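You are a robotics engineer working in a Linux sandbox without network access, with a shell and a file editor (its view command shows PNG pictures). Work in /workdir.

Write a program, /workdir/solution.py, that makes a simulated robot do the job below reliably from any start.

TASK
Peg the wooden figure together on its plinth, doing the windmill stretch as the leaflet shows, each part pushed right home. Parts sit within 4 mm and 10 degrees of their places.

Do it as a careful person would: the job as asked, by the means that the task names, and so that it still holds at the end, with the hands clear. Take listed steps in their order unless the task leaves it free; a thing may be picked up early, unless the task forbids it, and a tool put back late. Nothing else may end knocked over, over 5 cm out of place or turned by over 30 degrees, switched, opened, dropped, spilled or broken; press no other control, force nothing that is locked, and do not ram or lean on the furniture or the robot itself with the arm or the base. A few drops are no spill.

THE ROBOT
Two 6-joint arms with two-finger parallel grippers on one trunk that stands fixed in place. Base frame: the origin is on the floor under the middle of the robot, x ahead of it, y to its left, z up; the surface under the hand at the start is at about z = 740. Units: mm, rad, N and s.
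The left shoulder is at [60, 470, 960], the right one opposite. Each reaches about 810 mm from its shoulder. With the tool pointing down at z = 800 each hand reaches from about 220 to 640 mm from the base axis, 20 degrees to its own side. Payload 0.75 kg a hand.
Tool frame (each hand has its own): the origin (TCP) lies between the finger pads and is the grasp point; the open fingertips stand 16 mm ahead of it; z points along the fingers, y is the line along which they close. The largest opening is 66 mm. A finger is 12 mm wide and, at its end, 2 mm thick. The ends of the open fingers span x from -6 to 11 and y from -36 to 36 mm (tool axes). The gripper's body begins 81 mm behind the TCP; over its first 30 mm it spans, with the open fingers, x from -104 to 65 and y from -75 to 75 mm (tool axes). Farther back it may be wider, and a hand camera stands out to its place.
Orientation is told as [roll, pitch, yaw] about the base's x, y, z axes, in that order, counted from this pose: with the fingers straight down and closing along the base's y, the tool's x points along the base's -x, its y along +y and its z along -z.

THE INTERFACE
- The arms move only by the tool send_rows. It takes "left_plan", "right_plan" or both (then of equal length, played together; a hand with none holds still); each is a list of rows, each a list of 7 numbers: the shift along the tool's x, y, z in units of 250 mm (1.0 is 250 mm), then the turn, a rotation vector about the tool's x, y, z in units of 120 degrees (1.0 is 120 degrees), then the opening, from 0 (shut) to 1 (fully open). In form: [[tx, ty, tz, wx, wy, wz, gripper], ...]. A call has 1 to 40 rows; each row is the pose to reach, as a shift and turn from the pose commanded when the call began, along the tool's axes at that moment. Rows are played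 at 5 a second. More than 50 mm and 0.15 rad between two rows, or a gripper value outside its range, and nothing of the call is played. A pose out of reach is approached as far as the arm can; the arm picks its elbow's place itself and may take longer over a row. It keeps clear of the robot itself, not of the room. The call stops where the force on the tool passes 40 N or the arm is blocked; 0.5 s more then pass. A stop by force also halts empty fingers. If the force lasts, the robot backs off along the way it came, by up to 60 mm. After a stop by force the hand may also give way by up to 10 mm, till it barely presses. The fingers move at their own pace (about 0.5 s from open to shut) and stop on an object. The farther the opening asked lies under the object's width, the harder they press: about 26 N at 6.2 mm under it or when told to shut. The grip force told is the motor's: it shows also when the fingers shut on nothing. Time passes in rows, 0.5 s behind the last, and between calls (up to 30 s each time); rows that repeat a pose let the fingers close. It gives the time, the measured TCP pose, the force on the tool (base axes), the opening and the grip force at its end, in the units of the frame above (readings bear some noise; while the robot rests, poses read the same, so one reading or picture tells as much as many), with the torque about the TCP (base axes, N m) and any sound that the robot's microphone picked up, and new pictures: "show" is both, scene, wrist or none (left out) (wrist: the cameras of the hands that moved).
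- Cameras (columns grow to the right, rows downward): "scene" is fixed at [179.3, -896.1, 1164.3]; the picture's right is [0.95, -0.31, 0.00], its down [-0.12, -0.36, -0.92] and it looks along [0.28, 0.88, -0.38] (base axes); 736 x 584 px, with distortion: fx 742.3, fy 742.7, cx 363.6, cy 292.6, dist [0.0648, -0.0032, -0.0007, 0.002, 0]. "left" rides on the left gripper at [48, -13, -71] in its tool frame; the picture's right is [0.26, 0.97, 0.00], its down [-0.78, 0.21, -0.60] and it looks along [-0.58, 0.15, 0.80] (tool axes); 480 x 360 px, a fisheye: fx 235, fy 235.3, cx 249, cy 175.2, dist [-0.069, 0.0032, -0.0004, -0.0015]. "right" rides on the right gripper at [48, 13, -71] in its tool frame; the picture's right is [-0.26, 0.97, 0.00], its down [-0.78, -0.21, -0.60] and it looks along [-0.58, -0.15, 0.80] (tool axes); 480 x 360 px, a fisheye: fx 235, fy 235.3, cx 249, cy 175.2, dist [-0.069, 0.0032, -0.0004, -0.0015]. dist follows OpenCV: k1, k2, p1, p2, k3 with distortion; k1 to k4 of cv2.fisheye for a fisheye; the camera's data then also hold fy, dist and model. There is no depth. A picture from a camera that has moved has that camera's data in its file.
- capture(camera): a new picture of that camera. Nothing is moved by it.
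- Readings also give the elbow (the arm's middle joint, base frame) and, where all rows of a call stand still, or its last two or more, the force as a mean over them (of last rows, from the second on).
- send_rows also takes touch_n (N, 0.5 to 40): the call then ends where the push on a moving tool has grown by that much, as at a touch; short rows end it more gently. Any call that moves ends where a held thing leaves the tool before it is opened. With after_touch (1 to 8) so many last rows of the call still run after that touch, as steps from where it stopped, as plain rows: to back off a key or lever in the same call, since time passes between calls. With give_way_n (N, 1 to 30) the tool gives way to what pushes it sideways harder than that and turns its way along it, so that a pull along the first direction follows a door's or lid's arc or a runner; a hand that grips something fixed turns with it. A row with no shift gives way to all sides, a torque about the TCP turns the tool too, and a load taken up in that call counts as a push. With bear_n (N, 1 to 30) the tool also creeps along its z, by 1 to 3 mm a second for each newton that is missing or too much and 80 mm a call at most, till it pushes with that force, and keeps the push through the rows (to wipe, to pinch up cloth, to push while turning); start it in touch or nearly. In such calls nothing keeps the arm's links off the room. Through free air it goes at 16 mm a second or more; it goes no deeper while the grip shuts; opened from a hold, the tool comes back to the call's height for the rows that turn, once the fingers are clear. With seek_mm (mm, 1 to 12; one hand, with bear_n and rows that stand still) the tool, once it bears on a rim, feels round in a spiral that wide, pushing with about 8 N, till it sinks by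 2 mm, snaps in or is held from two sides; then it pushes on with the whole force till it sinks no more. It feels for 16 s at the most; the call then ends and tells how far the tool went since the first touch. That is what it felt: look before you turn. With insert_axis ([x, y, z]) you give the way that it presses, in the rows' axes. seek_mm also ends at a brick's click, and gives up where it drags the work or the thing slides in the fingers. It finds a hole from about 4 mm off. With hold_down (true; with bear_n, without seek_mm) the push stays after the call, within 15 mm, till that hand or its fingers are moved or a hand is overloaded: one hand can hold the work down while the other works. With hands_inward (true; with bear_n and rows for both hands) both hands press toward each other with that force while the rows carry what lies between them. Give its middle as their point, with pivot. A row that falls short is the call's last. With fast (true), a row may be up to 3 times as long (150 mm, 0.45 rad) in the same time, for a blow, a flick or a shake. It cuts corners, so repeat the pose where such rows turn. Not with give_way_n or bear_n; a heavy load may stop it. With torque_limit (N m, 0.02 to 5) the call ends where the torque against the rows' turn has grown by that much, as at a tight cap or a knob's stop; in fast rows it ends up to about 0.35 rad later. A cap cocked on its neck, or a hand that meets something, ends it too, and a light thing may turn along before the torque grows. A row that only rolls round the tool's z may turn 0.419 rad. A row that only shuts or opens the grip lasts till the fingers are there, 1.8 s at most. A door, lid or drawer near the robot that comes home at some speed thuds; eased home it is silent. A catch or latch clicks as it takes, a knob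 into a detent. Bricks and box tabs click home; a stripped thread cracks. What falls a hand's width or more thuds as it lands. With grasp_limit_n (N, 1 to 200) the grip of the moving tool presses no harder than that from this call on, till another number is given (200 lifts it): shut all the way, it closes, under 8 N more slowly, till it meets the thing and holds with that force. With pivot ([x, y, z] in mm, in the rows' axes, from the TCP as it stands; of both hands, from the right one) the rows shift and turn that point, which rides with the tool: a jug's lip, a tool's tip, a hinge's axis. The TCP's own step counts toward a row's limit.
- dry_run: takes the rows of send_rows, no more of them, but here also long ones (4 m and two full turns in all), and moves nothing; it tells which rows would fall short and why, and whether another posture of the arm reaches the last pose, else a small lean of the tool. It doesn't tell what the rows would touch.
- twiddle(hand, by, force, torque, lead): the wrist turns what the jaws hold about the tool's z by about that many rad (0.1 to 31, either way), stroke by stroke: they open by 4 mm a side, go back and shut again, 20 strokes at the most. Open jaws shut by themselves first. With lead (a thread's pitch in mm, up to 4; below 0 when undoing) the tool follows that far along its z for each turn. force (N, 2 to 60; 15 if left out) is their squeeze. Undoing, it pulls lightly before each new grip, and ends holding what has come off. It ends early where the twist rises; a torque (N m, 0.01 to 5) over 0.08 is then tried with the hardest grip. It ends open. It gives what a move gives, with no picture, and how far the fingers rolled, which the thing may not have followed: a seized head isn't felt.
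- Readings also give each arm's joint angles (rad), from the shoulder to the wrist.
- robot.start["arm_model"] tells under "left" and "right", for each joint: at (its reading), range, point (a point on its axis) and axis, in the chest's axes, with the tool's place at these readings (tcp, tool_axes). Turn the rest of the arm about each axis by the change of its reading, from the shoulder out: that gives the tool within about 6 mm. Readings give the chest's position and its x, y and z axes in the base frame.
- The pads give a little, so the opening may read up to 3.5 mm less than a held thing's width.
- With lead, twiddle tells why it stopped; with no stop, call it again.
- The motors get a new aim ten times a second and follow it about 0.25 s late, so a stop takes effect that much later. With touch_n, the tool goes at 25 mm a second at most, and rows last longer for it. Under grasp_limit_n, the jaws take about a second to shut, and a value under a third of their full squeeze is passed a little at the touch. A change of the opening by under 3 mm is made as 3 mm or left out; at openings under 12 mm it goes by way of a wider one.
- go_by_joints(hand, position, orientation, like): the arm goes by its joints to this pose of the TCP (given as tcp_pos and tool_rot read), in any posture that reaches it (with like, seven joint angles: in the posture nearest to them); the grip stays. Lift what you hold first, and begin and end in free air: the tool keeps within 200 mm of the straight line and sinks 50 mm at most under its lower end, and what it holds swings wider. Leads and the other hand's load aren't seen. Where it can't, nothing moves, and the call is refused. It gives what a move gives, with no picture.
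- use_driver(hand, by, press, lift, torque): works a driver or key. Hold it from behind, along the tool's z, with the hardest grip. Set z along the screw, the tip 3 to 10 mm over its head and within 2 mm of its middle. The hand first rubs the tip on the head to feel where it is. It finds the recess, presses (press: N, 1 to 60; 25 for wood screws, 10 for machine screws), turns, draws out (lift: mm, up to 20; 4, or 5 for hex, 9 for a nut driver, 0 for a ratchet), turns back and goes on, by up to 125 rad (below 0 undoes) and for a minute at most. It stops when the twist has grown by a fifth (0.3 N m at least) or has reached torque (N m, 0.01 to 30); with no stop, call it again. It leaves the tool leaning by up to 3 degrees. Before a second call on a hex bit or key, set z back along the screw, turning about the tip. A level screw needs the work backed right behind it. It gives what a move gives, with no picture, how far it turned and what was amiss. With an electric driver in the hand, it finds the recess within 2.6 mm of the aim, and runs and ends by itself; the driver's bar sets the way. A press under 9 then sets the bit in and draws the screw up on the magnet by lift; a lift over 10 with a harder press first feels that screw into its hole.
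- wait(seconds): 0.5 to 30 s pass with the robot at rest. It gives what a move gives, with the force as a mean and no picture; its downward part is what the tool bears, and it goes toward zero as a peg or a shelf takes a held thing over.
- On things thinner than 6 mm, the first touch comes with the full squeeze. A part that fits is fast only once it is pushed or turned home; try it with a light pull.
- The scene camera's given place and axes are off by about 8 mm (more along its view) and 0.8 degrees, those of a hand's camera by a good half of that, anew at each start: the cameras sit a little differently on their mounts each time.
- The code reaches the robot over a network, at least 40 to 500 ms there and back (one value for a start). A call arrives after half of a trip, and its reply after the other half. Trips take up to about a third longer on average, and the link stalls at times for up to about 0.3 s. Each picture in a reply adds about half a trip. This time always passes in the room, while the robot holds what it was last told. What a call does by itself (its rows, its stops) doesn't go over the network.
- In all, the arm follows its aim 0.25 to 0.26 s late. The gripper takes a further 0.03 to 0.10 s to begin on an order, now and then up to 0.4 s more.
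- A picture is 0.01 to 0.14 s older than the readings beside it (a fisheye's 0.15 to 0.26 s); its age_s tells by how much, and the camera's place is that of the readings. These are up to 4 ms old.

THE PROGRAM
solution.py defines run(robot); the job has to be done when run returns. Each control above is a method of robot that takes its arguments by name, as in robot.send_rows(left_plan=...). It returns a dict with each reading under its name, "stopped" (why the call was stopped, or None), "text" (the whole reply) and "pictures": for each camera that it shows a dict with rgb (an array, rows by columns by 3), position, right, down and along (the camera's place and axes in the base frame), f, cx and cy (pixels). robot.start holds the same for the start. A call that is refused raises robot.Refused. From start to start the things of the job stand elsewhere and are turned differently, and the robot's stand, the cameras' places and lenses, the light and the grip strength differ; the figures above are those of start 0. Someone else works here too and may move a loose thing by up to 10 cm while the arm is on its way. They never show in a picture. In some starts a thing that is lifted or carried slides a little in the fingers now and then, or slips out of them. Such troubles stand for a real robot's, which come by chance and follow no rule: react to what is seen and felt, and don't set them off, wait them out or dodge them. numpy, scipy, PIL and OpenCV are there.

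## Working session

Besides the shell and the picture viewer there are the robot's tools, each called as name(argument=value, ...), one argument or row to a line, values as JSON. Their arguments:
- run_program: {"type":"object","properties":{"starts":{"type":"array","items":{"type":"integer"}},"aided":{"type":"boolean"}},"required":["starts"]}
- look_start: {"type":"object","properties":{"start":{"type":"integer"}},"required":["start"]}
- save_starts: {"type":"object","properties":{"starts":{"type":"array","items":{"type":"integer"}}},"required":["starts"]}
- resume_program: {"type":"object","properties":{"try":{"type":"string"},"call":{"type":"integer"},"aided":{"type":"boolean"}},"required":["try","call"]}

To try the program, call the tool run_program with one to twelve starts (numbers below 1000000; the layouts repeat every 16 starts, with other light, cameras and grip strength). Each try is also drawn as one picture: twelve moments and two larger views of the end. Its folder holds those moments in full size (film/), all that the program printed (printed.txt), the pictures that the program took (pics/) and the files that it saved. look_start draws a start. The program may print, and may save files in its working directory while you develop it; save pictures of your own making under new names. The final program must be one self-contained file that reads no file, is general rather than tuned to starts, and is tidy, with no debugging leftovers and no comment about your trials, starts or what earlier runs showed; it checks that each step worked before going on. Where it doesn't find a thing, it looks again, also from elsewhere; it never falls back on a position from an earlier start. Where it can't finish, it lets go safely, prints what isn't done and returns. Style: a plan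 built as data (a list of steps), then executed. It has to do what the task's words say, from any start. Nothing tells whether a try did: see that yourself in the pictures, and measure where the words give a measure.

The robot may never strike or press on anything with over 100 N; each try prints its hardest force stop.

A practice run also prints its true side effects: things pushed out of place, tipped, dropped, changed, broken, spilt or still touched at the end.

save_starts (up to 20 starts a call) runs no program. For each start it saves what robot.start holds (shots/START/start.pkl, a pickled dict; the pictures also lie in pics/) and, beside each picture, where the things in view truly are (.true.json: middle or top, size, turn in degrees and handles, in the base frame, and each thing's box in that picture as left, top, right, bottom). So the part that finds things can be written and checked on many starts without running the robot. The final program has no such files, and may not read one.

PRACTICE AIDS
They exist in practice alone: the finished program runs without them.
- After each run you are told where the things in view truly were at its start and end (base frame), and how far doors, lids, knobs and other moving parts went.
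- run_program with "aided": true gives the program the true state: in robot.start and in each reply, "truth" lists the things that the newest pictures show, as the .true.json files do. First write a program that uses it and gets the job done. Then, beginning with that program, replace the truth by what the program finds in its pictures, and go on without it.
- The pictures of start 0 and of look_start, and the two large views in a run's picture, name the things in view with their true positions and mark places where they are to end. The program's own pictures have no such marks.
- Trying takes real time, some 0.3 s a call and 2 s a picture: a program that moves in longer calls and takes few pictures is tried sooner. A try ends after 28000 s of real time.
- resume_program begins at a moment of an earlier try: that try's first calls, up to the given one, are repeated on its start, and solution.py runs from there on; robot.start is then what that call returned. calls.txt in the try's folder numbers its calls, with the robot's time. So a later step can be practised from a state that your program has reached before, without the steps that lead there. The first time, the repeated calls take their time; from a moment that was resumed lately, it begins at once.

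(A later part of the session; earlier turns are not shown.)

```bash
cd /workdir; cat dev/holds.py dev/room.py dev/harness.py
```

```text
from room import *

# ---------------------------------------------------------------- ways to hold the parts

UP = np.array([0, 0, 1.0])
DOWN = np.diag([-1.0, 1, -1])
PAD, TIP = np.array([2, 0, 5]), np.array([3.6, 0, 12])
BACK, RISE = 50, 32


class Hold:
    """Where the tool stands in a part's frame, how wide the part is there, and how ill it suits pegging."""

    def __init__(self, at, width, tilt, cost, heading=0, flip=False, pad=PAD):
        R = rot_z(np.radians(heading)) @ rot_y(-np.radians(tilt)) @ DOWN @ rot_z(np.pi * flip)
        self.tool, self.width, self.cost = frame(at - R @ pad, R), width, cost
        self.opening = min(FULL_OPENING, width + 18)
        self.tilt, self.flip, self.at = tilt, flip, at
        self.risk = 2 * flip + 4 * np.isinf(cost)


def holds_at(at, width, tilts, best, extra=0, heading=0):
    return [Hold(at, width, tilt, extra + abs(tilt - best) / 12 + 3 * flip, heading, flip)
            for tilt in tilts for flip in (False, True)]


def holds_by_peg(height, headings=(0,)):
    """Holds with the fingertips on the peg that a part has on top: good for carrying only."""
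    return [Hold((0, 0, height + 8.2), 8, tilt, np.inf, heading, pad=TIP) for tilt in (10, 30, 45, 60) for heading in headings]


def holds_of_trunk():
    """The trunk widens toward its weight, so the fingertips' leading corners go as far along it as they open."""
    return [Hold((33, 0, 50), 64.7, tilt, abs(tilt - 30) / 12 + 3 * flip, 0, flip, np.array([8.8 if flip else -1.6, 0, 16]))
            for tilt in (15, 25, 35, 45, 55) for flip in (False, True)]


HOLDS = {
    'shoe': holds_at((-2, 0, 16.5), 29, range(-45, 46, 15), 35) + holds_by_peg(24, range(0, 360, 20)),
    'shin': holds_at((0, 0, 46), 31, range(0, 121, 15), 45) + holds_by_peg(66),
    'thigh': holds_at((0, 0, 48), 40, range(0, 121, 15), 45) + holds_by_peg(70),
    'hip block': holds_at((0, 0, 19), 46, range(0, 51, 10), 30, heading=90) + holds_by_peg(34, range(0, 180, 20)),
    'pegged arm': holds_at((0, 0, 66), 22, range(45, 106, 15), 60) + holds_at((0, 0, 114), 26, range(15, 76, 15), 60, 3),
    'trunk': holds_of_trunk(),
    'wristband arm': holds_at((0, 0, 62), 22, range(45, 106, 15), 60),
    'head': holds_at((0, 0, 26), 42, range(0, 106, 15), 30),
}
RESTS = {kind: frame([0, 0, 7.45], rot_y(np.radians(28.85))) if kind == 'trunk' else np.eye(4) for kind in HOLDS}
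SPINS = {kind: frame(R=rot_z(np.arange(count) * 2 * np.pi / count))
         for kind in HOLDS for count in [36 if kind in ROUND else 2 if kind == 'hip block' else 1]}


def reach_costs(arm, tools, way):
    """The postures for coming, holding and lifting at each of these tool frames, and how awkward they are."""
    shifts = [np.zeros(3), -tools[..., :3, 2] * BACK, way * RISE]
    q = arm.joints_for(np.stack([shifted(tools, shift) for shift in shifts], -3))
    margin = joint_margin(q).min(-1)
    costs = 20 * np.maximum(0, 0.3 - margin) + 0.5 * np.abs(q[..., 0, 3]) + 0.2 * np.abs(q[..., 0, 5])
    return q, np.where((margin > 0) & (np.ptp(q, axis=-2).max(-1) < 0.8), costs, np.inf)


def stance(world, things, arm, tools, opening, way, least=2):
    """The cost and the index of the best of these tool frames for taking or leaving a part among the things."""
    q, costs = reach_costs(arm, tools, way)
    best = np.inf, None
    for i in np.argsort(costs):
        if costs[i] >= best[0]:
            break
        points, radii = arm.balls(np.concatenate([q[i], (q[i, :1] + q[i, 1:]) / 2]), opening)
        palm, fingers = radii > 0, points[:, radii == 0]
        room = room_for(world, things, points[:, palm], radii[palm]).min() - 3
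        if room > least and room_for(world, things, fingers, 0).min() > least:
            room = min(room, room_for(world, things, fingers + 7 * UP, 0).min() + 3)
            best = min(best, (costs[i] + 10 * (max(0, 15 - room) / 12) ** 2, i), key=lambda found: found[0])
    return best


def free_rests(world, things, kind, rest):
    """Poses in which such a part can rest like this on the board among the things, and how hemmed in it is there."""
    rest = shifted(rest, -carry(rest, SHAPES[kind].centre) * (1, 1, 0))
    turns = np.radians(np.arange(0, 360 / len(SPINS[kind]) if rest[2, 2] > 0.99 else 360, 20))
    spots = np.stack(np.meshgrid(np.arange(-125, 180, 20), np.arange(-280, 281, 20), 0), -1).reshape(-1, 1, 3)
    places = (frame(spots, rot_z(turns)) @ rest).reshape(-1, 4, 4)
    foot = thinned(SKINS[kind][carry(rest, SKINS[kind])[:, 2] < 9], 8)
    low = carry(places, foot)[..., :2]
    inside = (BOARD_HALF - np.abs(low - BOARD_MIDDLE)).min((1, 2)) > 5
    poses = world.board.pose @ places[inside & (cdist(low.reshape(-1, 2), STUBS).reshape(len(low), -1).min(1) > 12)]
    room = room_from(things, carry(poses, thinned(SKINS[kind], 14) + 12 * UP), 0)
    room = np.minimum(room, room_from([thing for thing in things if thing is not world.board], carry(poses, foot), 0))
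    return poses[room > 8], np.maximum(0, 16 - room[room > 8]) / 3


class Leg:
    """One carry: this arm takes the part by this hold and leaves it at the rest, or on its seat if that is None."""

    def __init__(self, part, arm, hold, spin, rest):
        self.part, self.arm, self.hold, self.spin, self.rest = part, arm, hold, spin, rest


def plan_hold(world, part):
    """The best way to take hold of a built part where it stands, if there is one."""
    best, spins = (np.inf, None), SPINS[part.kind]
    for arm in world.arms.values():
        for hold in HOLDS[part.kind]:
            extra = hold.cost + 6 * world.failed_grips.count((arm, hold))
            if extra < best[0]:
                cost, i = stance(world, standing(world, part), arm, part.pose @ spins @ hold.tool, hold.opening, 0 * UP)
                if cost + extra < best[0]:
                    best = cost + extra, Leg(part, arm, hold, spins[i], None)
    return best[1]


def plan_carry(world, part, seat, now, later=None, avoid=()):
    """The cost and the legs of the best way to bring the part to its seat.

    It is taken from among the things of now. With later, it is first put by, away from the points to avoid,
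    to be fetched from among those things.
    """
    grips = [(arm, hold) for arm in world.arms.values() for hold in HOLDS[part.kind]]
    around = now if later is None else now + [thing for thing in later if thing not in now]
    rests, hemmed = free_rests(world, around, part.kind, RESTS[part.kind])
    poses = np.concatenate([[part.pose, seat], rests])
    ways = np.array([UP, seat[:3, 2]] + [UP] * len(rests))
    spins = SPINS[part.kind]
    costs = np.array([reach_costs(arm, poses[:, None] @ spins @ hold.tool, ways[:, None])[1].min(1) for arm, hold in grips])
    extras = np.zeros_like(costs) + [[hold.risk / 2] for _, hold in grips]
    extras[:, 0] += [6 * world.failed_grips.count(grip) for grip in grips]
    extras[:, 1] += [hold.cost for _, hold in grips]
    extras[:, 2:] += 5 + hemmed + np.maximum(0, 150 - cdist(rests[:, :3, 3], np.reshape(avoid, (-1, 3)))).sum(1) / 3
    chosen = {}
    for _ in range(1500):
        total, path = cheapest(costs + extras, later is not None)
        if np.isinf(total):
            break
        unchecked = [edge for edge in path[:1] + path[::-1] if edge not in chosen]
        if not unchecked:
            return total, [Leg(part, *grips[grip], spins[chosen[grip, start]], None if end == 1 else poses[end])
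                           for (grip, start), (_, end) in zip(path[::2], path[1::2])]
        for grip, at in unchecked:
            arm, hold = grips[grip]
            things = now if at == 0 else around if at > 1 else later or now
            costs[grip, at], chosen[grip, at] = stance(world, things, arm, poses[at] @ spins @ hold.tool, hold.opening, ways[at])
            if np.isinf(costs[grip, at]):
                break
    return np.inf, []


def cheapest(costs, by_a_rest):
    """The best path of (grip, pose) pairs from pose 0 to pose 1, through up to two of the other poses."""
    taken, history, best = costs[:, 0], [], (np.inf, [])
    for legs in range(1, 4 if costs.shape[1] > 2 else 2):
        if legs > 1:
            left = taken[:, None] + costs[:, 2:]
            again = left.min(0) + costs[:, 2:]
            history.append((left, again))
            taken = again.min(1)
        grip = np.argmin(taken + costs[:, 1])
        total, path = taken[grip] + costs[grip, 1], [(grip, 1)]
        for left, again in reversed(history):
            rest = np.argmin(again[grip])
            path = [(np.argmin(left[:, rest]), rest + 2), (grip, rest + 2)] + path
            grip = path[0][0]
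        if total < best[0] and (legs > 1 or not by_a_rest):
            best = total, [(grip, 0)] + path
    return best
from world import *

# ---------------------------------------------------------------- keeping clear

ROOMY, CRUISE, STAND_FRONT = 22, 170, 190
SKINS = {kind: thinned(shape.points, 7) for kind, shape in SHAPES.items() if kind != 'board'}


def surroundings(world, points, slim):
    """Distance from the table, the leaflets behind the board, the things beside it and the robot's stand."""
    x, y, z = np.moveaxis(carry(inverse(world.board.pose), points), -1, 0)
    over_board = (np.abs(x - BOARD_MIDDLE[0]) < BOARD_HALF[0] + 3) & (np.abs(y - BOARD_MIDDLE[1]) < BOARD_HALF[1] + 3)
    ground = np.where(over_board, z, z + BOARD_THICKNESS)
    leaflets = 0.87 * (215 + 60 * slim + 0.55 * z - x)
    beside = np.maximum(y + 345 + 60 * slim, z - 45)
    stand = np.maximum(points[..., 0] - STAND_FRONT, points[..., 2] - 840)
    return np.minimum(np.minimum(ground, leaflets), np.minimum(beside, stand))


def room_from(things, points, radii):
    """The least distance of each set of balls from these things."""
    room = np.full(points.shape[:-1], ROOMY + 5.0)
    for thing in things:
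        local = carry(inverse(thing.pose), points)
        near = np.maximum(thing.shape.low - local, local - thing.shape.high).max(-1) - radii < ROOMY + 5
        if near.any():
            room[near] = np.minimum(room[near], thing.shape.distance(local[near]) - np.broadcast_to(radii, near.shape)[near])
    return room.min(-1)


def room_for(world, things, points, radii):
    return np.minimum((surroundings(world, points, radii == 0) - radii).min(-1), room_from(things, points, radii))


def standing(world, *but):
    """The things that no hand holds."""
    return [thing for thing in world.things if thing not in but and not isinstance(thing.carrier, Arm)]


def room_between(points, radii, others, other_radii):
    big, other_big = radii > 0, other_radii > 0
    others = np.concatenate([others[other_big], thinned(others[~other_big], 25)])
    other_radii = np.r_[other_radii[other_big], np.full(len(others) - other_big.sum(), 14)]
    keep = big | (np.arange(len(radii)) % 4 == 0)
    far = cdist(points[:, keep].reshape(-1, 3), others) - other_radii
    return (far.min(1).reshape(len(points), -1) - radii[keep]).min(1)


def with_load(arm, q, opening, load):
    points, radii = arm.balls(q, opening)
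    if load is not None:
        kind, grip = load
        points = np.concatenate([points, carry(arm.pose_at(q) @ grip, SKINS[kind])], 1)
        radii = np.r_[radii, np.zeros(len(SKINS[kind]))]
    return points, radii


def load_of(arm):
    return None if arm.held is None else (arm.held.kind, arm.held.place)


def room_of(world, arm, q):
    """The room that the arm and its load have in each posture, the other arm standing as it does."""
    other = world.other(arm)
    points, radii = with_load(arm, q, arm.opening, load_of(arm))
    others, other_radii = with_load(other, other.q[None], other.opening, load_of(other))
    return np.minimum(room_for(world, standing(world), points, radii), room_between(points, radii, others[0], other_radii) - 15)


# ---------------------------------------------------------------- routes

JOINT_REACH = np.array([600, 600, 450, 200, 230, 110])


def way_length(a, b):
    return np.linalg.norm((b - a) * JOINT_REACH, axis=-1)


def route(world, arm, goal):
    """Corners of a clear joint path to the goal, high over the board if it can be, and tight only near its two ends."""
    start, rng = arm.q, world.rng
    at_start, at_goal = room_of(world, arm, np.array([start, goal]))

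    def is_clear(a, b):
        q = np.linspace(a, b, int(way_length(a, b) / 14) + 2)
        needed = np.minimum(at_start + 0.15 * way_length(q, start), at_goal + 0.15 * way_length(q, goal)) - 3
        needed = np.minimum(needed, ROOMY)
        return all((room_of(world, arm, q[i::3]) >= needed[i::3]).all() for i in range(min(3, len(q))))

    def ways_out(q):
        tool = arm.pose_at(q)
        shifts = [np.array([0, 0, up]) - back * tool[:3, 2] for back in (0, 50, 110) for up in (0, 50, 110, 190)]
        return [way for way in arm.joints_for(shifted(tool, np.array(shifts[1:]))) if joint_margin(way) > -0.05]

    def lowness(q):
        return np.maximum(0, world.board.pose[2, 3] + CRUISE + 60 * bool(arm.held) - arm.pose_at(q)[..., 2, 3]) / 20

    nodes = [start, goal, *ways_out(start), *ways_out(goal)]
    checked = {}
    for extra in (0, 20, 40, 80, 120):
        centres = np.linspace(start, goal, 5)[rng.integers(5, size=extra * 2)] - (0, 0.35, 0, 0, 0, 0)
        fresh = np.clip(centres + rng.normal(size=centres.shape) * (0.3, 0.35, 0.4, 0.4, 0.4, 0.4), JOINT_LOW, JOINT_HIGH)
        if extra:
            nodes.extend(fresh[room_of(world, arm, fresh) > ROOMY][:extra])
        points = np.array(nodes)
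        low = (lowness(points)[:, None] + lowness(points) + 2 * lowness((points[:, None] + points) / 2)) / 4
        lengths = way_length(points[:, None], points) * (1 + low) + 60
        for _ in range(120):
            for pair, clear in checked.items():
                if not clear:
                    lengths[pair] = lengths[pair[::-1]] = np.inf
            far, before = dijkstra(lengths, indices=1, return_predecessors=True)
            if np.isinf(far[0]):
                break
            order = [0]
            while order[-1] != 1:
                order.append(before[order[-1]])
            for pair in zip(order[:-1], order[1:]):
                if pair not in checked:
                    checked[pair] = is_clear(*points[list(pair)])
                if not checked[pair]:
                    break
            else:
                return points[order[1:]]
    raise Trouble(f'there is no clear way for the {arm.hand} arm')


def travel(world, arm, goal):
    world.move(arm, route(world, arm, goal), 26 if arm.held else 36, rest=2, corners=True)
"""Development only: runs the built program with logging."""
import pickle, time, os, traceback, numpy as np, cv2
import built as B
from built import *
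KIND={'toy shoe':'shoe','figure shin':'shin','figure thigh':'thigh','hip block':'hip block','pegged arm':'pegged arm','figure trunk':'trunk','wristband arm':'wristband arm','figure head':'head','weighted plinth':'plinth'}
np.set_printoptions(precision=1,suppress=True,linewidth=200)
class Tap:
    def __init__(s,robot):
        s._r=robot; s.start=robot.start; s.Refused=robot.Refused; s.log=[('start',{},robot.start)]; s.last=robot.start; s.f=open('notes.txt','w'); s.goal=None; s.truth=robot.start.get('truth',[]); s.time=0; s.views=[]; s.world=None
    def __getattr__(s,name):
        def call(**k):
            r=getattr(s._r,name)(**k); s.log.append((name,k,r)); s.last=r; s.time=r.get('time',s.time)
            if r.get('truth'): s.truth=r['truth']
            if r.get('stopped'): s.say('   STOP',r['stopped'])
            if name=='send_rows':
                x=[l for l in r['text'].split('\n') if l and not l.startswith(('left','right','chest','time','stop'))]
                if x: s.say('   TEXT',x)
            return r
        return call
    def say(s,*a): print('[%d]'%(len(s.log)-1),*a,file=s.f,flush=True)
    def save(s):
        for _,_,r in s.log:
            for p in r.get('pictures',{}).values():
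                p['rgb']=None
        pickle.dump(s.views,open('views.pkl','wb'))
        pickle.dump(s.log,open('log.pkl','wb'))
def truth_pose(t):
    k=KIND[t['name']]; R=rot_z(np.radians(t['yaw']+90))
    p=np.array(t['centre'])-R@(SHAPES[k].centre if k!='trunk' else [38,0,0]); p[2]=t['foot_top_z'][0]
    return frame(p,R)
def overlay(view,traces,s=2):
    im=cv2.resize(view.rgb,None,fx=s,fy=s,interpolation=cv2.INTER_CUBIC)
    edge=cv2.resize(view.clear,None,fx=s,fy=s,interpolation=cv2.INTER_NEAREST); im[cv2.morphologyEx(edge,cv2.MORPH_GRADIENT,np.ones((2,2)))>0]=(0,160,160)
    for t in traces:
        if t.view is not view or not len(t.points): continue
        ok=(np.abs(t.misses())<t.leeway)&(t.worth>.2)
        for u,g in zip(np.rint((view.project(carry(t.thing.pose,t.points))+.5)*s-.5).astype(int),ok):
            cv2.rectangle(im,(int(u[0]),int(u[1])),(int(u[0])+1,int(u[1])+1),(0,255,0) if g else (255,0,255),-1)
    return im
def rel(pose,seat):
    T=inverse(seat)@pose
    return np.r_[T[:3,3],np.degrees([T[0,2],T[1,2],np.arctan2(T[1,0],T[0,0])])]
def true_of(tap,part):
    c=[t for t in tap.truth if KIND.get(t['name'])==part.kind]
    if not c: return ''
    t=min(c,key=lambda t:np.linalg.norm(t['centre']-part.middle)); return 'true %s yaw%d tilt%d foot%d'%(np.array(t['centre']).astype(int),t['yaw']+90,t['tilt'],t['foot_top_z'][0])
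def wrap(owner,name,before=None,after=None):
    old=getattr(owner,name)
    def new(*a,**k):
        if before: before(*a,**k)
        r=old(*a,**k)
        if after: after(r,*a,**k)
        return r
    setattr(owner,name,new)
def instrument(tap):
    os.makedirs('ov',exist_ok=True); S=dict(part=None,goal=None,press=False)
    def state(): 
        p=S['part']
        if p is None: return ''
        s='%s mid%s'%(p.kind,p.middle)
        if S['goal']: s+=' rel%s'%rel(p.pose,S['goal']())
        elif not isinstance(p.carrier,Arm): s+=' tilt%.1f'%np.degrees(np.arccos(min(1,p.pose[2,2])))
        if isinstance(p.carrier,Arm): s+=' grip%s'%(gap(p.place,S['grip'])*[1,1,1,57,57,57])
        return s
    def absorbed(tr,self,views,*a,**k):
        if self is not tap.world.belief: return
        for i,v in enumerate(views):
            if tap.world: tap.views.append(dict(call=len(tap.log)-1,camera=[n for n,c in tap.world.cameras.items() if c is v.camera][0],picture={k:(x if k!='rgb' else cv2.imencode('.png',v.rgb)[1].tobytes()) for k,x in v.picture.items()},pose=v.pose,clear=np.packbits(v.clear),green=v.green,things=[(t.kind,t.pose) for t in tap.world.things]))
            cv2.imwrite('ov/%03d_%d.jpg'%(len(tap.log)-1,i),overlay(v,tr,2 if v.fisheye else 1)[...,::-1],[cv2.IMWRITE_JPEG_QUALITY,85])
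        m=' '.join('%d/%d'%(t.matches(),len(t.points)) for t in tr if t.thing is S['part'])
        bad=' '.join('%s:%d/%d'%(t.thing.kind[:6],t.matches(),len(t.points)) for t in tr if t.thing is not S['part'] and len(t.points)>30 and t.matches()<.3*len(t.points))
        tap.say('   look',m,state(),true_of(tap,S['part']) if S['part'] else '','BAD '+bad if bad else '')
    wrap(Belief,'absorb',after=absorbed)
    wrap(View,'__init__',after=lambda r,v,p,*a:setattr(v,'picture',p))
    wrap(World,'__init__',after=lambda r,w,*a:setattr(tap,'world',w))
    def taking(w,leg,*a):
        part=leg.part
        S.update(part=part,goal=None,grip=inverse(leg.spin@leg.hold.tool))
        tap.say('== take',part.kind,leg.arm.hand,'tilt',leg.hold.tilt,'flip'*leg.hold.flip,'at',leg.hold.at,'t=%d'%tap.time,'->','seat' if leg.rest is None else leg.rest[:3,3])
    wrap(B,'grasp',taking,lambda r,w,leg,*a:tap.say('   holds',leg.arm.opening,'grip',[x[2][leg.arm.hand+'_grip_force'] for x in tap.log[-3:] if x[0]=='send_rows']))
    wrap(B,'bring_over',lambda w,arm,goal,*a:(S.update(goal=goal),tap.say(' - bring')))
    wrap(B,'press',lambda w,arm,*a,**k:S.update(press=True,free=arm.force),lambda *a,**k:S.update(press=False))
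    wrap(B,'let_go',lambda *a:tap.say(' - let go'),lambda r,w,*a:tap.say('   plinth',rel(w.plinth.pose,w.board.pose),true_of(tap,w.plinth)))
    wrap(World,'play',after=lambda r,w,arm,*a:S['press'] and tap.say('   press',arm.force-S['free'],'open',arm.opening,state()))
    wrap(B,'find_part',after=lambda r,w,views,kind,*a:tap.say('   find',kind,'%.2f'%r[0],len(views),'views',carry(r[1],SHAPES[kind].centre),'tilt %.0f'%np.degrees(np.arccos(min(1,r[1][2,2]))),true_of(tap,Thing(None,kind,r[1]))))
    wrap(World,'reconsider',lambda w,v,t:S.update(was=t.pose),lambda r,w,v,t:tap.say('   RECONSIDER',t.kind,gap(t.pose,S['was'])[[0,1,5]]*[1,1,57],'%.2f %d'%w.seen(t)))
    wrap(B,'refit',after=lambda r,*a:tap.say('   REFIT %.2f'%r[1]))
    wrap(Job,'inspect',lambda j:tap.say('INSPECT'),lambda r,j:[tap.say('   built',s.name,rel(p.pose,j.seat(s))[:5],true_of(tap,p)) for s,p in j.built.items() if np.abs(rel(p.pose,j.seat(s))[:5]).max()>1.5])
    wrap(B,'reseat',lambda *a:tap.say('RESEAT'))
    wrap(B,'watch_neck',after=lambda r,w,arm:tap.say('   neck',rel(arm.held.pose,r)[:5],'sway',(inverse(w.plinth.pose)@r-STEPS[-1].place)[:3,3]))
    wrap(Trouble,'__init__',lambda e,m:tap.say('TROUBLE',m))
    wrap(Job,'check',lambda *a:S.update(part=None,goal=None))
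    wrap(B,'plan_carry',lambda *a:S.update(t=time.process_time()),lambda r,w,part,*a:(r[0]>25 or time.process_time()-S['t']>5) and tap.say('   plan',part.kind,'%.0f'%r[0],len(r[1]),'legs','%.0fs'%(time.process_time()-S['t'])))
    return S
def named():
    N={('shape',k):v for k,v in SHAPES.items()}
    N.update({('step',i):s for i,s in enumerate(STEPS)})
    return N
def checkpoint(tap,job):
    N={id(v):k for k,v in named().items()}; N[id(tap)]=('tap',)
    job.world.traces=[]
    with open('ck_%03d.pkl'%(len(tap.log)-1+tap.first),'wb') as f:
        p=pickle.Pickler(f); p.persistent_id=lambda o:N.get(id(o)); p.dump(job)
def restore(tap,path):
    N=named(); N['tap',]=tap
    u=pickle.Unpickler(open(path,'rb')); u.persistent_load=lambda k:N[k]; job=u.load(); tap.world=job.world
    return job
def run_logged(robot):
    tap=Tap(robot); instrument(tap); tap.first=0
    wrap(Job,'check',lambda job,*a:checkpoint(tap,job))
    try:
        if robot.start.get('time',1)>0 and os.path.exists('/workdir/dev/resume.txt'):
            path=open('/workdir/dev/resume.txt').read().strip(); n=int(path[-7:-4]); tap.log+=[('skip',{},{})]*n
            job=restore(tap,path); hook='/workdir/dev/hook.py'
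            if os.path.exists(hook): exec(open(hook).read(),dict(vars(B),**dict(B=B,os=os,true_of=true_of,rel=rel,job=job,world=job.world,tap=tap)))
            else: job.work(); job.clear_hands(); print([s.name for s in job.undone()])
        elif os.path.exists('/workdir/dev/hook.py'):
            world=World(tap); job=Job(world); survey(world); exec(open('/workdir/dev/hook.py').read(),dict(vars(B),**dict(B=B,os=os,true_of=true_of,rel=rel,job=job,world=world,tap=tap)))
        else: B.run(tap)
    except Exception: tap.say(traceback.format_exc()); print('FAILED')
    finally: tap.save()
```

```bash
cd /workdir; cat dev/arm.py dev/belief.py dev/kit.py
```

```text
from belief import *

# ---------------------------------------------------------------- the arms

UPPER_ARM, UPPER_ARM_BEND, FOREARM, HAND_LENGTH = 305.85, 0.196, 300.0, 199.74
FULL_OPENING = 66.0
JOINT_SIGNS = {'left': np.array([-1, 1, 1, -1, 1, -1]), 'right': np.ones(6)}
# One posture family, kept off the straight elbow and the straight wrist.
JOINT_LOW, JOINT_HIGH = np.array([[-2.9, -1.3, 0.58, -2.85, 0.25, -2.9], [2.9, 1.15, 2.85, 2.85, 2.05, 2.9]])
# How far friction lets each joint trail its aim.
PLAY = np.array([0.002, 0.018, 0.008, 0.004, 0.003, 0.005])
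# How hard each joint pushes, in N mm for each radian that it trails.
STIFFNESS = np.array([130, 250, 300, 38, 85, 10]) * 1000.0


def linkage(q):
    """Tool frame, elbow, wrist and joint axes for joint angles, counted from the shoulder."""
    q = np.moveaxis(np.asarray(q, float), -1, 0)
    waist = rot_z(q[0])
    elbow = (waist @ rot_y(q[1] + UPPER_ARM_BEND))[..., 2] * UPPER_ARM
    forearm = waist @ rot_y(q[1] + q[2]) @ rot_z(q[3])
    wrist = elbow + forearm[..., 2] * FOREARM
    R = forearm @ rot_y(q[4]) @ rot_z(q[5])
    axes = [waist[..., 2], waist[..., 1], waist[..., 1], forearm[..., 2], forearm[..., 1], R[..., 2]]
    return frame(wrist + R[..., 2] * HAND_LENGTH, R), elbow, wrist, axes


def linkage_angles(tool):
    """The joint angles that give these tool frames, counted from the shoulder; NaN out of reach."""
    x, y, z = np.moveaxis(tool[..., :3, 3] - tool[..., :3, 2] * HAND_LENGTH, -1, 0)
    far = np.sqrt(x * x + y * y + z * z)
    with np.errstate(invalid='ignore'):
        rise = np.arccos((UPPER_ARM ** 2 + far ** 2 - FOREARM ** 2) / (2 * UPPER_ARM * far))
        bend = np.arccos((far ** 2 - UPPER_ARM ** 2 - FOREARM ** 2) / (2 * UPPER_ARM * FOREARM))
    waist, shoulder = np.arctan2(y, x), np.arctan2(np.hypot(x, y), z) - rise - UPPER_ARM_BEND
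    elbow = bend + UPPER_ARM_BEND
    M = np.swapaxes(rot_z(waist) @ rot_y(shoulder + elbow), -1, -2) @ tool[..., :3, :3]
    return np.stack([waist, shoulder, elbow, np.arctan2(M[..., 1, 2], M[..., 0, 2]),
                     np.arccos(np.clip(M[..., 2, 2], -1, 1)), np.arctan2(M[..., 2, 1], -M[..., 2, 0])], -1)


def joint_slopes(q):
    """How each joint nudges the tool."""
    tool, elbow, wrist, axes = linkage(q)
    points = np.array([np.zeros(3), np.zeros(3), elbow, elbow, wrist, wrist])
    return np.c_[np.cross(axes, tool[:3, 3] - points), axes].T


def joint_margin(q):
    """How far the joints stay inside their range; negative outside it or out of reach."""
    return np.nan_to_num(np.minimum(q - JOINT_LOW, JOINT_HIGH - q), nan=-9).min(-1)


def stride(a, b):
    """The way from one frame to another, in millimetres of shift and radians of turn."""
    step = gap(b, a)
    return np.linalg.norm(step[:3]), np.linalg.norm(step[3:])


def subdivided(path, mm, rad):
    """The joint path after its first point, in steps of at most this much shift and turn of the tool."""
    steps = []
    for a, b in zip(path[:-1], path[1:]):
        tools = linkage(np.linspace(a, b, 7))[0]
        shift, angle = 6 * np.max([stride(*pair) for pair in zip(tools[:-1], tools[1:])], 0)
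        count = int(np.ceil(max(shift / mm, angle / rad, np.abs(b - a).max() / (1.5 * rad), 1e-6)))
        steps.extend(np.linspace(a, b, count + 1)[1:])
    return np.array(steps)


def balls_in(x, y, z, radius):
    """Balls that fill a box."""
    spans = [np.linspace(a + radius, b - radius, int(np.ceil((b - a - 2 * radius) / (1.3 * radius))) + 1)
             for a, b in (x, y, z)]
    centres = np.stack(np.meshgrid(*spans), -1).reshape(-1, 3)
    return np.c_[centres, np.full(len(centres), 1.15 * radius)]


def thinned(points, spacing):
    return points[np.unique(np.rint(points / spacing), axis=0, return_index=True)[1]]


PALM = np.concatenate([balls_in((-24, 26), (-76, 76), (-100, -74), 13), balls_in((24, 64), (-24, 24), (-90, -68), 11),
                       balls_in((-104, 20), (-24, 24), (-137, -89), 24), balls_in((-32, 32), (-32, 32), (-225, -120), 32)])
FINGER = thinned(SHAPES['finger +'].points, 7)


def hand_balls(opening):
    finger = np.c_[FINGER + (0, opening / 2, 0), np.zeros(len(FINGER))]
    return np.concatenate([PALM, finger, finger * (1, -1, 1, 1)])


class Arm:
    """An arm with what is known of its errors: joint zeros, the shoulder's shift and lean, and a local rest."""

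    LASTING = np.array([0.02, 0.02, 0.02, 0.045, 0.045, 0.045, 6, 6, 6, 0.008, 0.008])
    LOCAL = doubt(0.8, 0.002)

    def __init__(self, belief, hand, start):
        self.belief, self.hand = belief, hand
        self.side = 1 if hand == 'left' else -1
        self.shoulder = start['chest position'] + np.array(start['arm_model'][hand]['point'][1])
        self.errors, self.slack = np.zeros(17), np.zeros(6)
        self.slots = belief.enrol(self, np.r_[self.LASTING, self.LOCAL])
        self.fingers = [Thing(belief, kind, np.eye(4), carrier=self) for kind in ('finger +', 'finger -')]
        self.q, self.held, self.parked, self.opening_asked = None, None, None, FULL_OPENING
        self.read(start)
        told = shifted(linkage(self.q)[0], self.shoulder)
        self.camera = Thing(belief, 'camera', inverse(told) @ told_pose(start['pictures'][hand]), doubt(3, 0.007), self)

    def read(self, reply):
        """Takes in the readings; the finer position reading makes up for the rounding of the joint angles."""
        q = np.delete(reply[self.hand + '_joint angles'], 2) * JOINT_SIGNS[self.hand]
        miss = reply[self.hand + '_tcp_pos'] - self.shoulder - linkage(q)[0][:3, 3]
        J = joint_slopes(q)[:3]
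        q = q + J.T @ np.linalg.solve(J @ J.T + 150 ** 2 * np.eye(3), miss)
        if self.q is not None:
            shift, angle = stride(linkage(self.q)[0], linkage(q)[0])
            share = np.exp(-(shift + 200 * angle) / 150)
            self.errors[11:] *= share
            self.belief.fade(slice(self.slots.stop - 6, self.slots.stop), share,
                             self.LOCAL * np.sqrt(1.02 - share ** 2))
        self.q, self.opening = q, reply[self.hand + '_gripper_width']
        self.force = np.array(reply.get(self.hand + '_mean force', reply[self.hand + '_wrist_force']))
        for finger, side in zip(self.fingers, (1, -1)):
            finger.place = frame([0, side * self.opening / 2, 0])
        self.correct(0)

    def correct(self, step):
        self.errors += step
        self.base = frame(self.shoulder + self.errors[6:9], turn([*self.errors[9:11], 0]))
        self.pose = self.pose_at(self.q)

    def jacobian(self):
        J = np.zeros((6, len(self.belief.covariance)))
        whole = lever(self.pose[:3, 3] - self.base[:3, 3])
        J[:, self.slots] = np.c_[joint_slopes(self.q + self.errors[:6]), whole[:, :5], np.eye(6)]
        return J

    def pose_at(self, q):
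        return nudged(self.base @ linkage(q + self.errors[:6])[0], self.errors[11:])

    def joints_for(self, tool):
        return linkage_angles(inverse(self.base) @ nudged(tool, -self.errors[11:])) - self.errors[:6]

    def balls(self, q, opening):
        """Centres and radii of balls that cover the hand and the links, for each posture."""
        _, elbow, wrist, _ = linkage(q + self.errors[:6])
        t = np.linspace(0, 1, 8)[:, None]
        links = np.concatenate([wrist[:, None] * (1 - t) + elbow[:, None] * t, elbow[:, None] * t], 1)
        hand = hand_balls(opening)
        return (np.concatenate([carry(self.base, links), carry(self.pose_at(q), hand[:, :3])], 1),
                np.r_[np.full(16, 42.0), hand[:, 3]])

    def aims(self, path):
        """The aims that lead the joints along a path in spite of their play, the present aim first."""
        at, aims = self.q, [self.q + self.slack]
        for q in path:
            moves = np.abs(q - at) > 0.0006
            self.slack = np.where(moves, PLAY * np.sign(q - at), self.slack)
            at = np.where(moves, q, at)
            aims.append(at + self.slack)
        return np.array(aims)

    def strain(self, force):
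        """How far the joints' aims must lead for the tool to push with this force."""
        return joint_slopes(self.q)[:3].T @ force / STIFFNESS

    def rows(self, start, aims):
        steps = inverse(linkage(start)[0]) @ linkage(aims)[0]
        return [[*(step[:3, 3] / 250), *(turn_of(step) / np.radians(120)), self.opening_asked / FULL_OPENING]
                for step in steps]
from kit import *

# ---------------------------------------------------------------- what is known, and how well


def doubt(mm, rad):
    return np.r_[np.broadcast_to(mm, 3), np.broadcast_to(rad, 3)].astype(float)


class Belief:
    """One joint Gaussian over the errors of the arms, the cameras and the things."""

    def __init__(self):
        self.covariance, self.members, self.before = np.zeros((0, 0)), [], None

    def enrol(self, member, deviations):
        start = len(self.covariance)
        self.covariance = np.pad(self.covariance, (0, len(deviations)))
        self.members.append(member)
        slots = slice(start, len(self.covariance))
        self.fade(slots, 0, deviations)
        return slots

    def fade(self, slots, share, deviations):
        """Keeps a share of what is known of these errors, and adds new ones."""
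        self.covariance[slots] *= share
        self.covariance[:, slots] *= share
        self.covariance[slots, slots] += np.diag(np.square(deviations) + 1e-10)

    def link(self, view, thing):
        """How the errors nudge a thing against the camera of a view."""
        return thing.jacobian() - lever(thing.pose[:3, 3] - view.pose[:3, 3]) @ view.camera.jacobian()

    def absorb(self, views, things, blockers, reach=24):
        """Fits everything to the edges that the views show of the things; gives the last traces."""
        prior, moved = np.linalg.inv(self.covariance), np.zeros(len(self.covariance))
        self.before = self.covariance, moved
        for view in views:
            view.pose = view.camera.pose
        pairs = [(view, thing, self.link(view, thing)) for view in views for thing in things if view.covers(thing)]
        traces, information = [], prior
        for round_number in range(8):
            traces = [Trace(view, thing, blockers, link @ self.covariance @ link.T, reach) for view, thing, link in pairs]
            for sharpness in (0.8, 0.5, 0.35, 0.25):
                information, gradient = prior.copy(), prior @ moved
                for trace, (_, _, link) in zip(traces, pairs):
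                    weight, pull = trace.evidence(sharpness)
                    information += link.T @ weight @ link
                    gradient += link.T @ pull
                step = -np.linalg.solve(information, gradient)
                moved += step
                for member in self.members:
                    member.correct(step[member.slots])
                for view in views:
                    view.pose = view.camera.pose
            widest = max([trace.reach for trace in traces], default=0)
            if widest <= 3 and round_number:
                break
            reach = max(3, int(widest * 0.62))
        covariance = np.linalg.inv(information)
        self.covariance = (covariance + covariance.T) / 2
        return traces

    def retract(self):
        """Takes back what was absorbed last."""
        self.covariance, moved = self.before
        for member in self.members:
            member.correct(-moved[member.slots])


class Thing:
    """A frame, with or without a shape, at an uncertain place on its carrier (the room if None)."""

    def __init__(self, belief, kind, place, deviations=None, carrier=None):
        self.belief, self.kind, self.shape = belief, kind, SHAPES.get(kind)
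        self.place, self.carrier = place, carrier
        self.slots = None if deviations is None else belief.enrol(self, deviations)

    @property
    def pose(self):
        return self.place if self.carrier is None else self.carrier.pose @ self.place

    def put(self, carrier, pose, deviations):
        """Forgets what was known: the thing is about at this pose, and rides on this carrier from now on."""
        self.carrier, self.place = carrier, inverse(carrier.pose) @ pose
        self.belief.fade(self.slots, 0, deviations)

    def loosen(self, deviations):
        self.belief.fade(self.slots, 1, deviations)

    def correct(self, step):
        self.place = nudged(self.place, step)

    def jacobian(self):
        outer, J = np.eye(4), np.zeros((6, len(self.belief.covariance)))
        if self.carrier is not None:
            outer = self.carrier.pose
            J = lever(outer[:3, :3] @ self.place[:3, 3]) @ self.carrier.jacobian()
        if self.slots is not None:
            J[:, self.slots] = np.kron(np.eye(2), outer[:3, :3])
        return J

    def hides(self, points, eye):
        back = inverse(self.pose)
        return self.shape.hides(carry(back, points), carry(back, eye))

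    def distance(self, points):
        return self.shape.distance(carry(inverse(self.pose), points))

    @property
    def middle(self):
        return carry(self.pose, self.shape.centre)
from cam import *

# ---------------------------------------------------------------- the kit and the hands, as shapes

# A part's frame lies in the mouth of its hole (between the two of the hip block), with z up the hole.
PEG_LENGTH, NECK_LENGTH = 11, 19
NECK = frame([-26.8, 0, 56.3], rot_y(np.radians(-80)))
BOARD_THICKNESS = 9
BOARD_MIDDLE, BOARD_HALF = np.array([25, 0]), np.array([170, 300])
STUBS = [(15, 260), (15, -250), (5, -150), (-75, 150), (-75, -250), (-85, 245), (-90, -150),
         (140, 265), (150, -255), (50, 175), (140, -112), (140, -178)]
ALONG_X = frame(R=np.array([[0, 0, 1], [1, 0, 0], [0, 1, 0.0]]))


def peg(z, at=(0, 0)):
    return lathe([(z, 3.9), (z + 10.1, 3.9), (z + 10.9, 3.1)], WOOD, frame([*at, 0]), 16)


def limb(levels, radii, colours):
    return lathe(list(zip(levels, radii)), colours)


def board_lofts():
    slab = Loft([-BOARD_THICKNESS, -0.8, 0], [oblong(*BOARD_HALF, BOARD_MIDDLE)] * 3, [BROWN, GREEN])
    post = lathe([(0, 8.7), (60.5, 8.7)], WOOD, frame([150, 175, 0]), 16)
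    stubs = [(*at, 0) for at in STUBS] + [(150, 175, 60.5)]
    return [slab, post] + [lathe([(0, 3.3), (6.4, 3.3)], WOOD, frame(at), 12) for at in stubs]


def plinth_lofts():
    squares = [block(3.9, 3.9, 18, 29, WOOD, (55, y)) for y in (33, -33)]
    return [block(95, 75, 0, 15.3, BROWN), block(85, 65, 15.3, 18.1, BLACK), peg(18, (-45, 0))] + squares


def shoe_lofts():
    sole, ankle = oval(31.1, 15, 2.7, (-14, 0)), oval(12.2, 11.5, 2.7, (0.5, 0))
    return [Loft([0, 4.2, 12.6, 24], [sole, sole, sole, ankle], [WHITE, BLUE, BLUE]), peg(24)]


def hip_lofts():
    halves = [(21.9, 53.9), (22.1, 54.9), (22.6, 55.5), (22.9, 54.6), (21.4, 50.7), (20.1, 44.3)]
    return [Loft([0, 4, 12, 22, 30, 34.3], [oval(a, b, 3.2, count=48) for a, b in halves], BLACK), peg(34)]


def trunk_lofts():
    def body(sections, power):
        outlines = [oval(half, (top - low) / 2, power, (0, (top + low) / 2), 48) for _, half, low, top in sections]
        return Loft([section[0] for section in sections], outlines, NAVY, ALONG_X)

    chest = body([(-22.8, 11.8, 44.2, 71.6), (-15.8, 23.3, 20.5, 93.5), (-13.8, 24.9, 18.8, 94), (10, 26.7, 18.6, 97.7),
                  (30.2, 28.7, 24.6, 95.6), (51.1, 32.2, 30.9, 93.5), (73.5, 41, 40.1, 94.5)], 3.2)
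    seat = body([(73.5, 40.8, 60.4, 92.5), (85, 41.1, 60.8, 90.7), (99, 41.3, 60.8, 87.9), (110.4, 38.2, 60.8, 84.4),
                 (117.5, 36, 60.8, 80.9), (124.7, 26, 60.8, 69)], 4.6)
    return [chest, seat, limb([0, 20, 87, 106.3], [15.4, 17.4, 18.3, 16], NAVY), peg(106),
            lathe([(-8, 9), (-0.6, 9)], WOOD, NECK, 16), lathe([(-0.6, 3.9), (18.2, 3.9), (19, 3.1)], WOOD, NECK, 16)]


def finger_lofts(side):
    sections = [(-70, -18.8, 17.3, 9.5, 24.8), (-52, -23.3, 22.8, 6.8, 27.6), (-48, -25.3, 26.5, 6.5, 27.3),
                (-43, -25.1, 26.3, 6.6, 26.1), (-38, -22.6, 24.8, 5.9, 24.7), (-33, -20.6, 20.9, 5.3, 23),
                (-25, -17.2, 16.6, 4.3, 21.2), (-10, -12.2, 13.5, 2.9, 14.8), (3, -7.2, 11, 1.5, 8.7),
                (16, -1.6, 8.8, -0.4, 2.1)]
    outlines = [oblong((x1 - x0) / 2, (y1 - y0) / 2, ((x0 + x1) / 2, side * (y0 + y1) / 2))
                for _, x0, x1, y0, y1 in sections]
    return [Loft([section[0] for section in sections], outlines, BLACK)]


SHAPES = {
    'board': Shape(board_lofts(), 4, 3),
    'plinth': Shape(plinth_lofts(), 2, 1.5),
    'shoe': Shape(shoe_lofts()),
    'shin': Shape([limb([0, 12, 28, 44, 56, 66.2], [10.3, 10.4, 13, 15.6, 14.5, 13.4], WOOD), peg(66)]),
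    'thigh': Shape([limb([0, 12, 26, 42, 58, 70.2], [13.9, 15.2, 17, 19.1, 20.3, 20.2], BLACK), peg(70)]),
    'hip block': Shape(hip_lofts()),
    'pegged arm': Shape([limb([0, 4, 12, 20, 28, 34, 46, 58, 68, 78, 88, 100, 114, 126, 134.3],
                              [13.1, 14.2, 14, 12.2, 8.7, 8, 9.3, 11, 11.1, 9.7, 10.2, 11.7, 12.8, 12.4, 12.3],
                              WOOD), peg(134)]),
    'trunk': Shape(trunk_lofts(), 2, 1.5),
    'wristband arm': Shape([limb([0, 10, 24, 38, 50, 62, 76, 86.6, 92.6, 95, 101, 107, 114, 121, 126, 128],
                                 [11.9, 12.4, 12.6, 11.1, 9.6, 11, 10, 8.8, 8, 7.6, 9.5, 11.8, 11.3, 9.7, 6.5, 3.6],
                                 [WOOD] * 7 + [BLACK] + [WOOD] * 7)]),
    'head': Shape([limb([0, 4, 10, 16, 24, 28, 34, 40, 45, 52, 57, 60, 62],
                        [7.7, 13.7, 18.1, 20.5, 21.3, 20.8, 19.5, 16.7, 12.1, 10.2, 9.9, 7.8, 4.1],
                        [WOOD] * 4 + [HAIR] * 8)]),
    'finger +': Shape(finger_lofts(1)),
    'finger -': Shape(finger_lofts(-1)),
}
ROUND = {'shin', 'thigh', 'pegged arm', 'wristband arm', 'head'}
```

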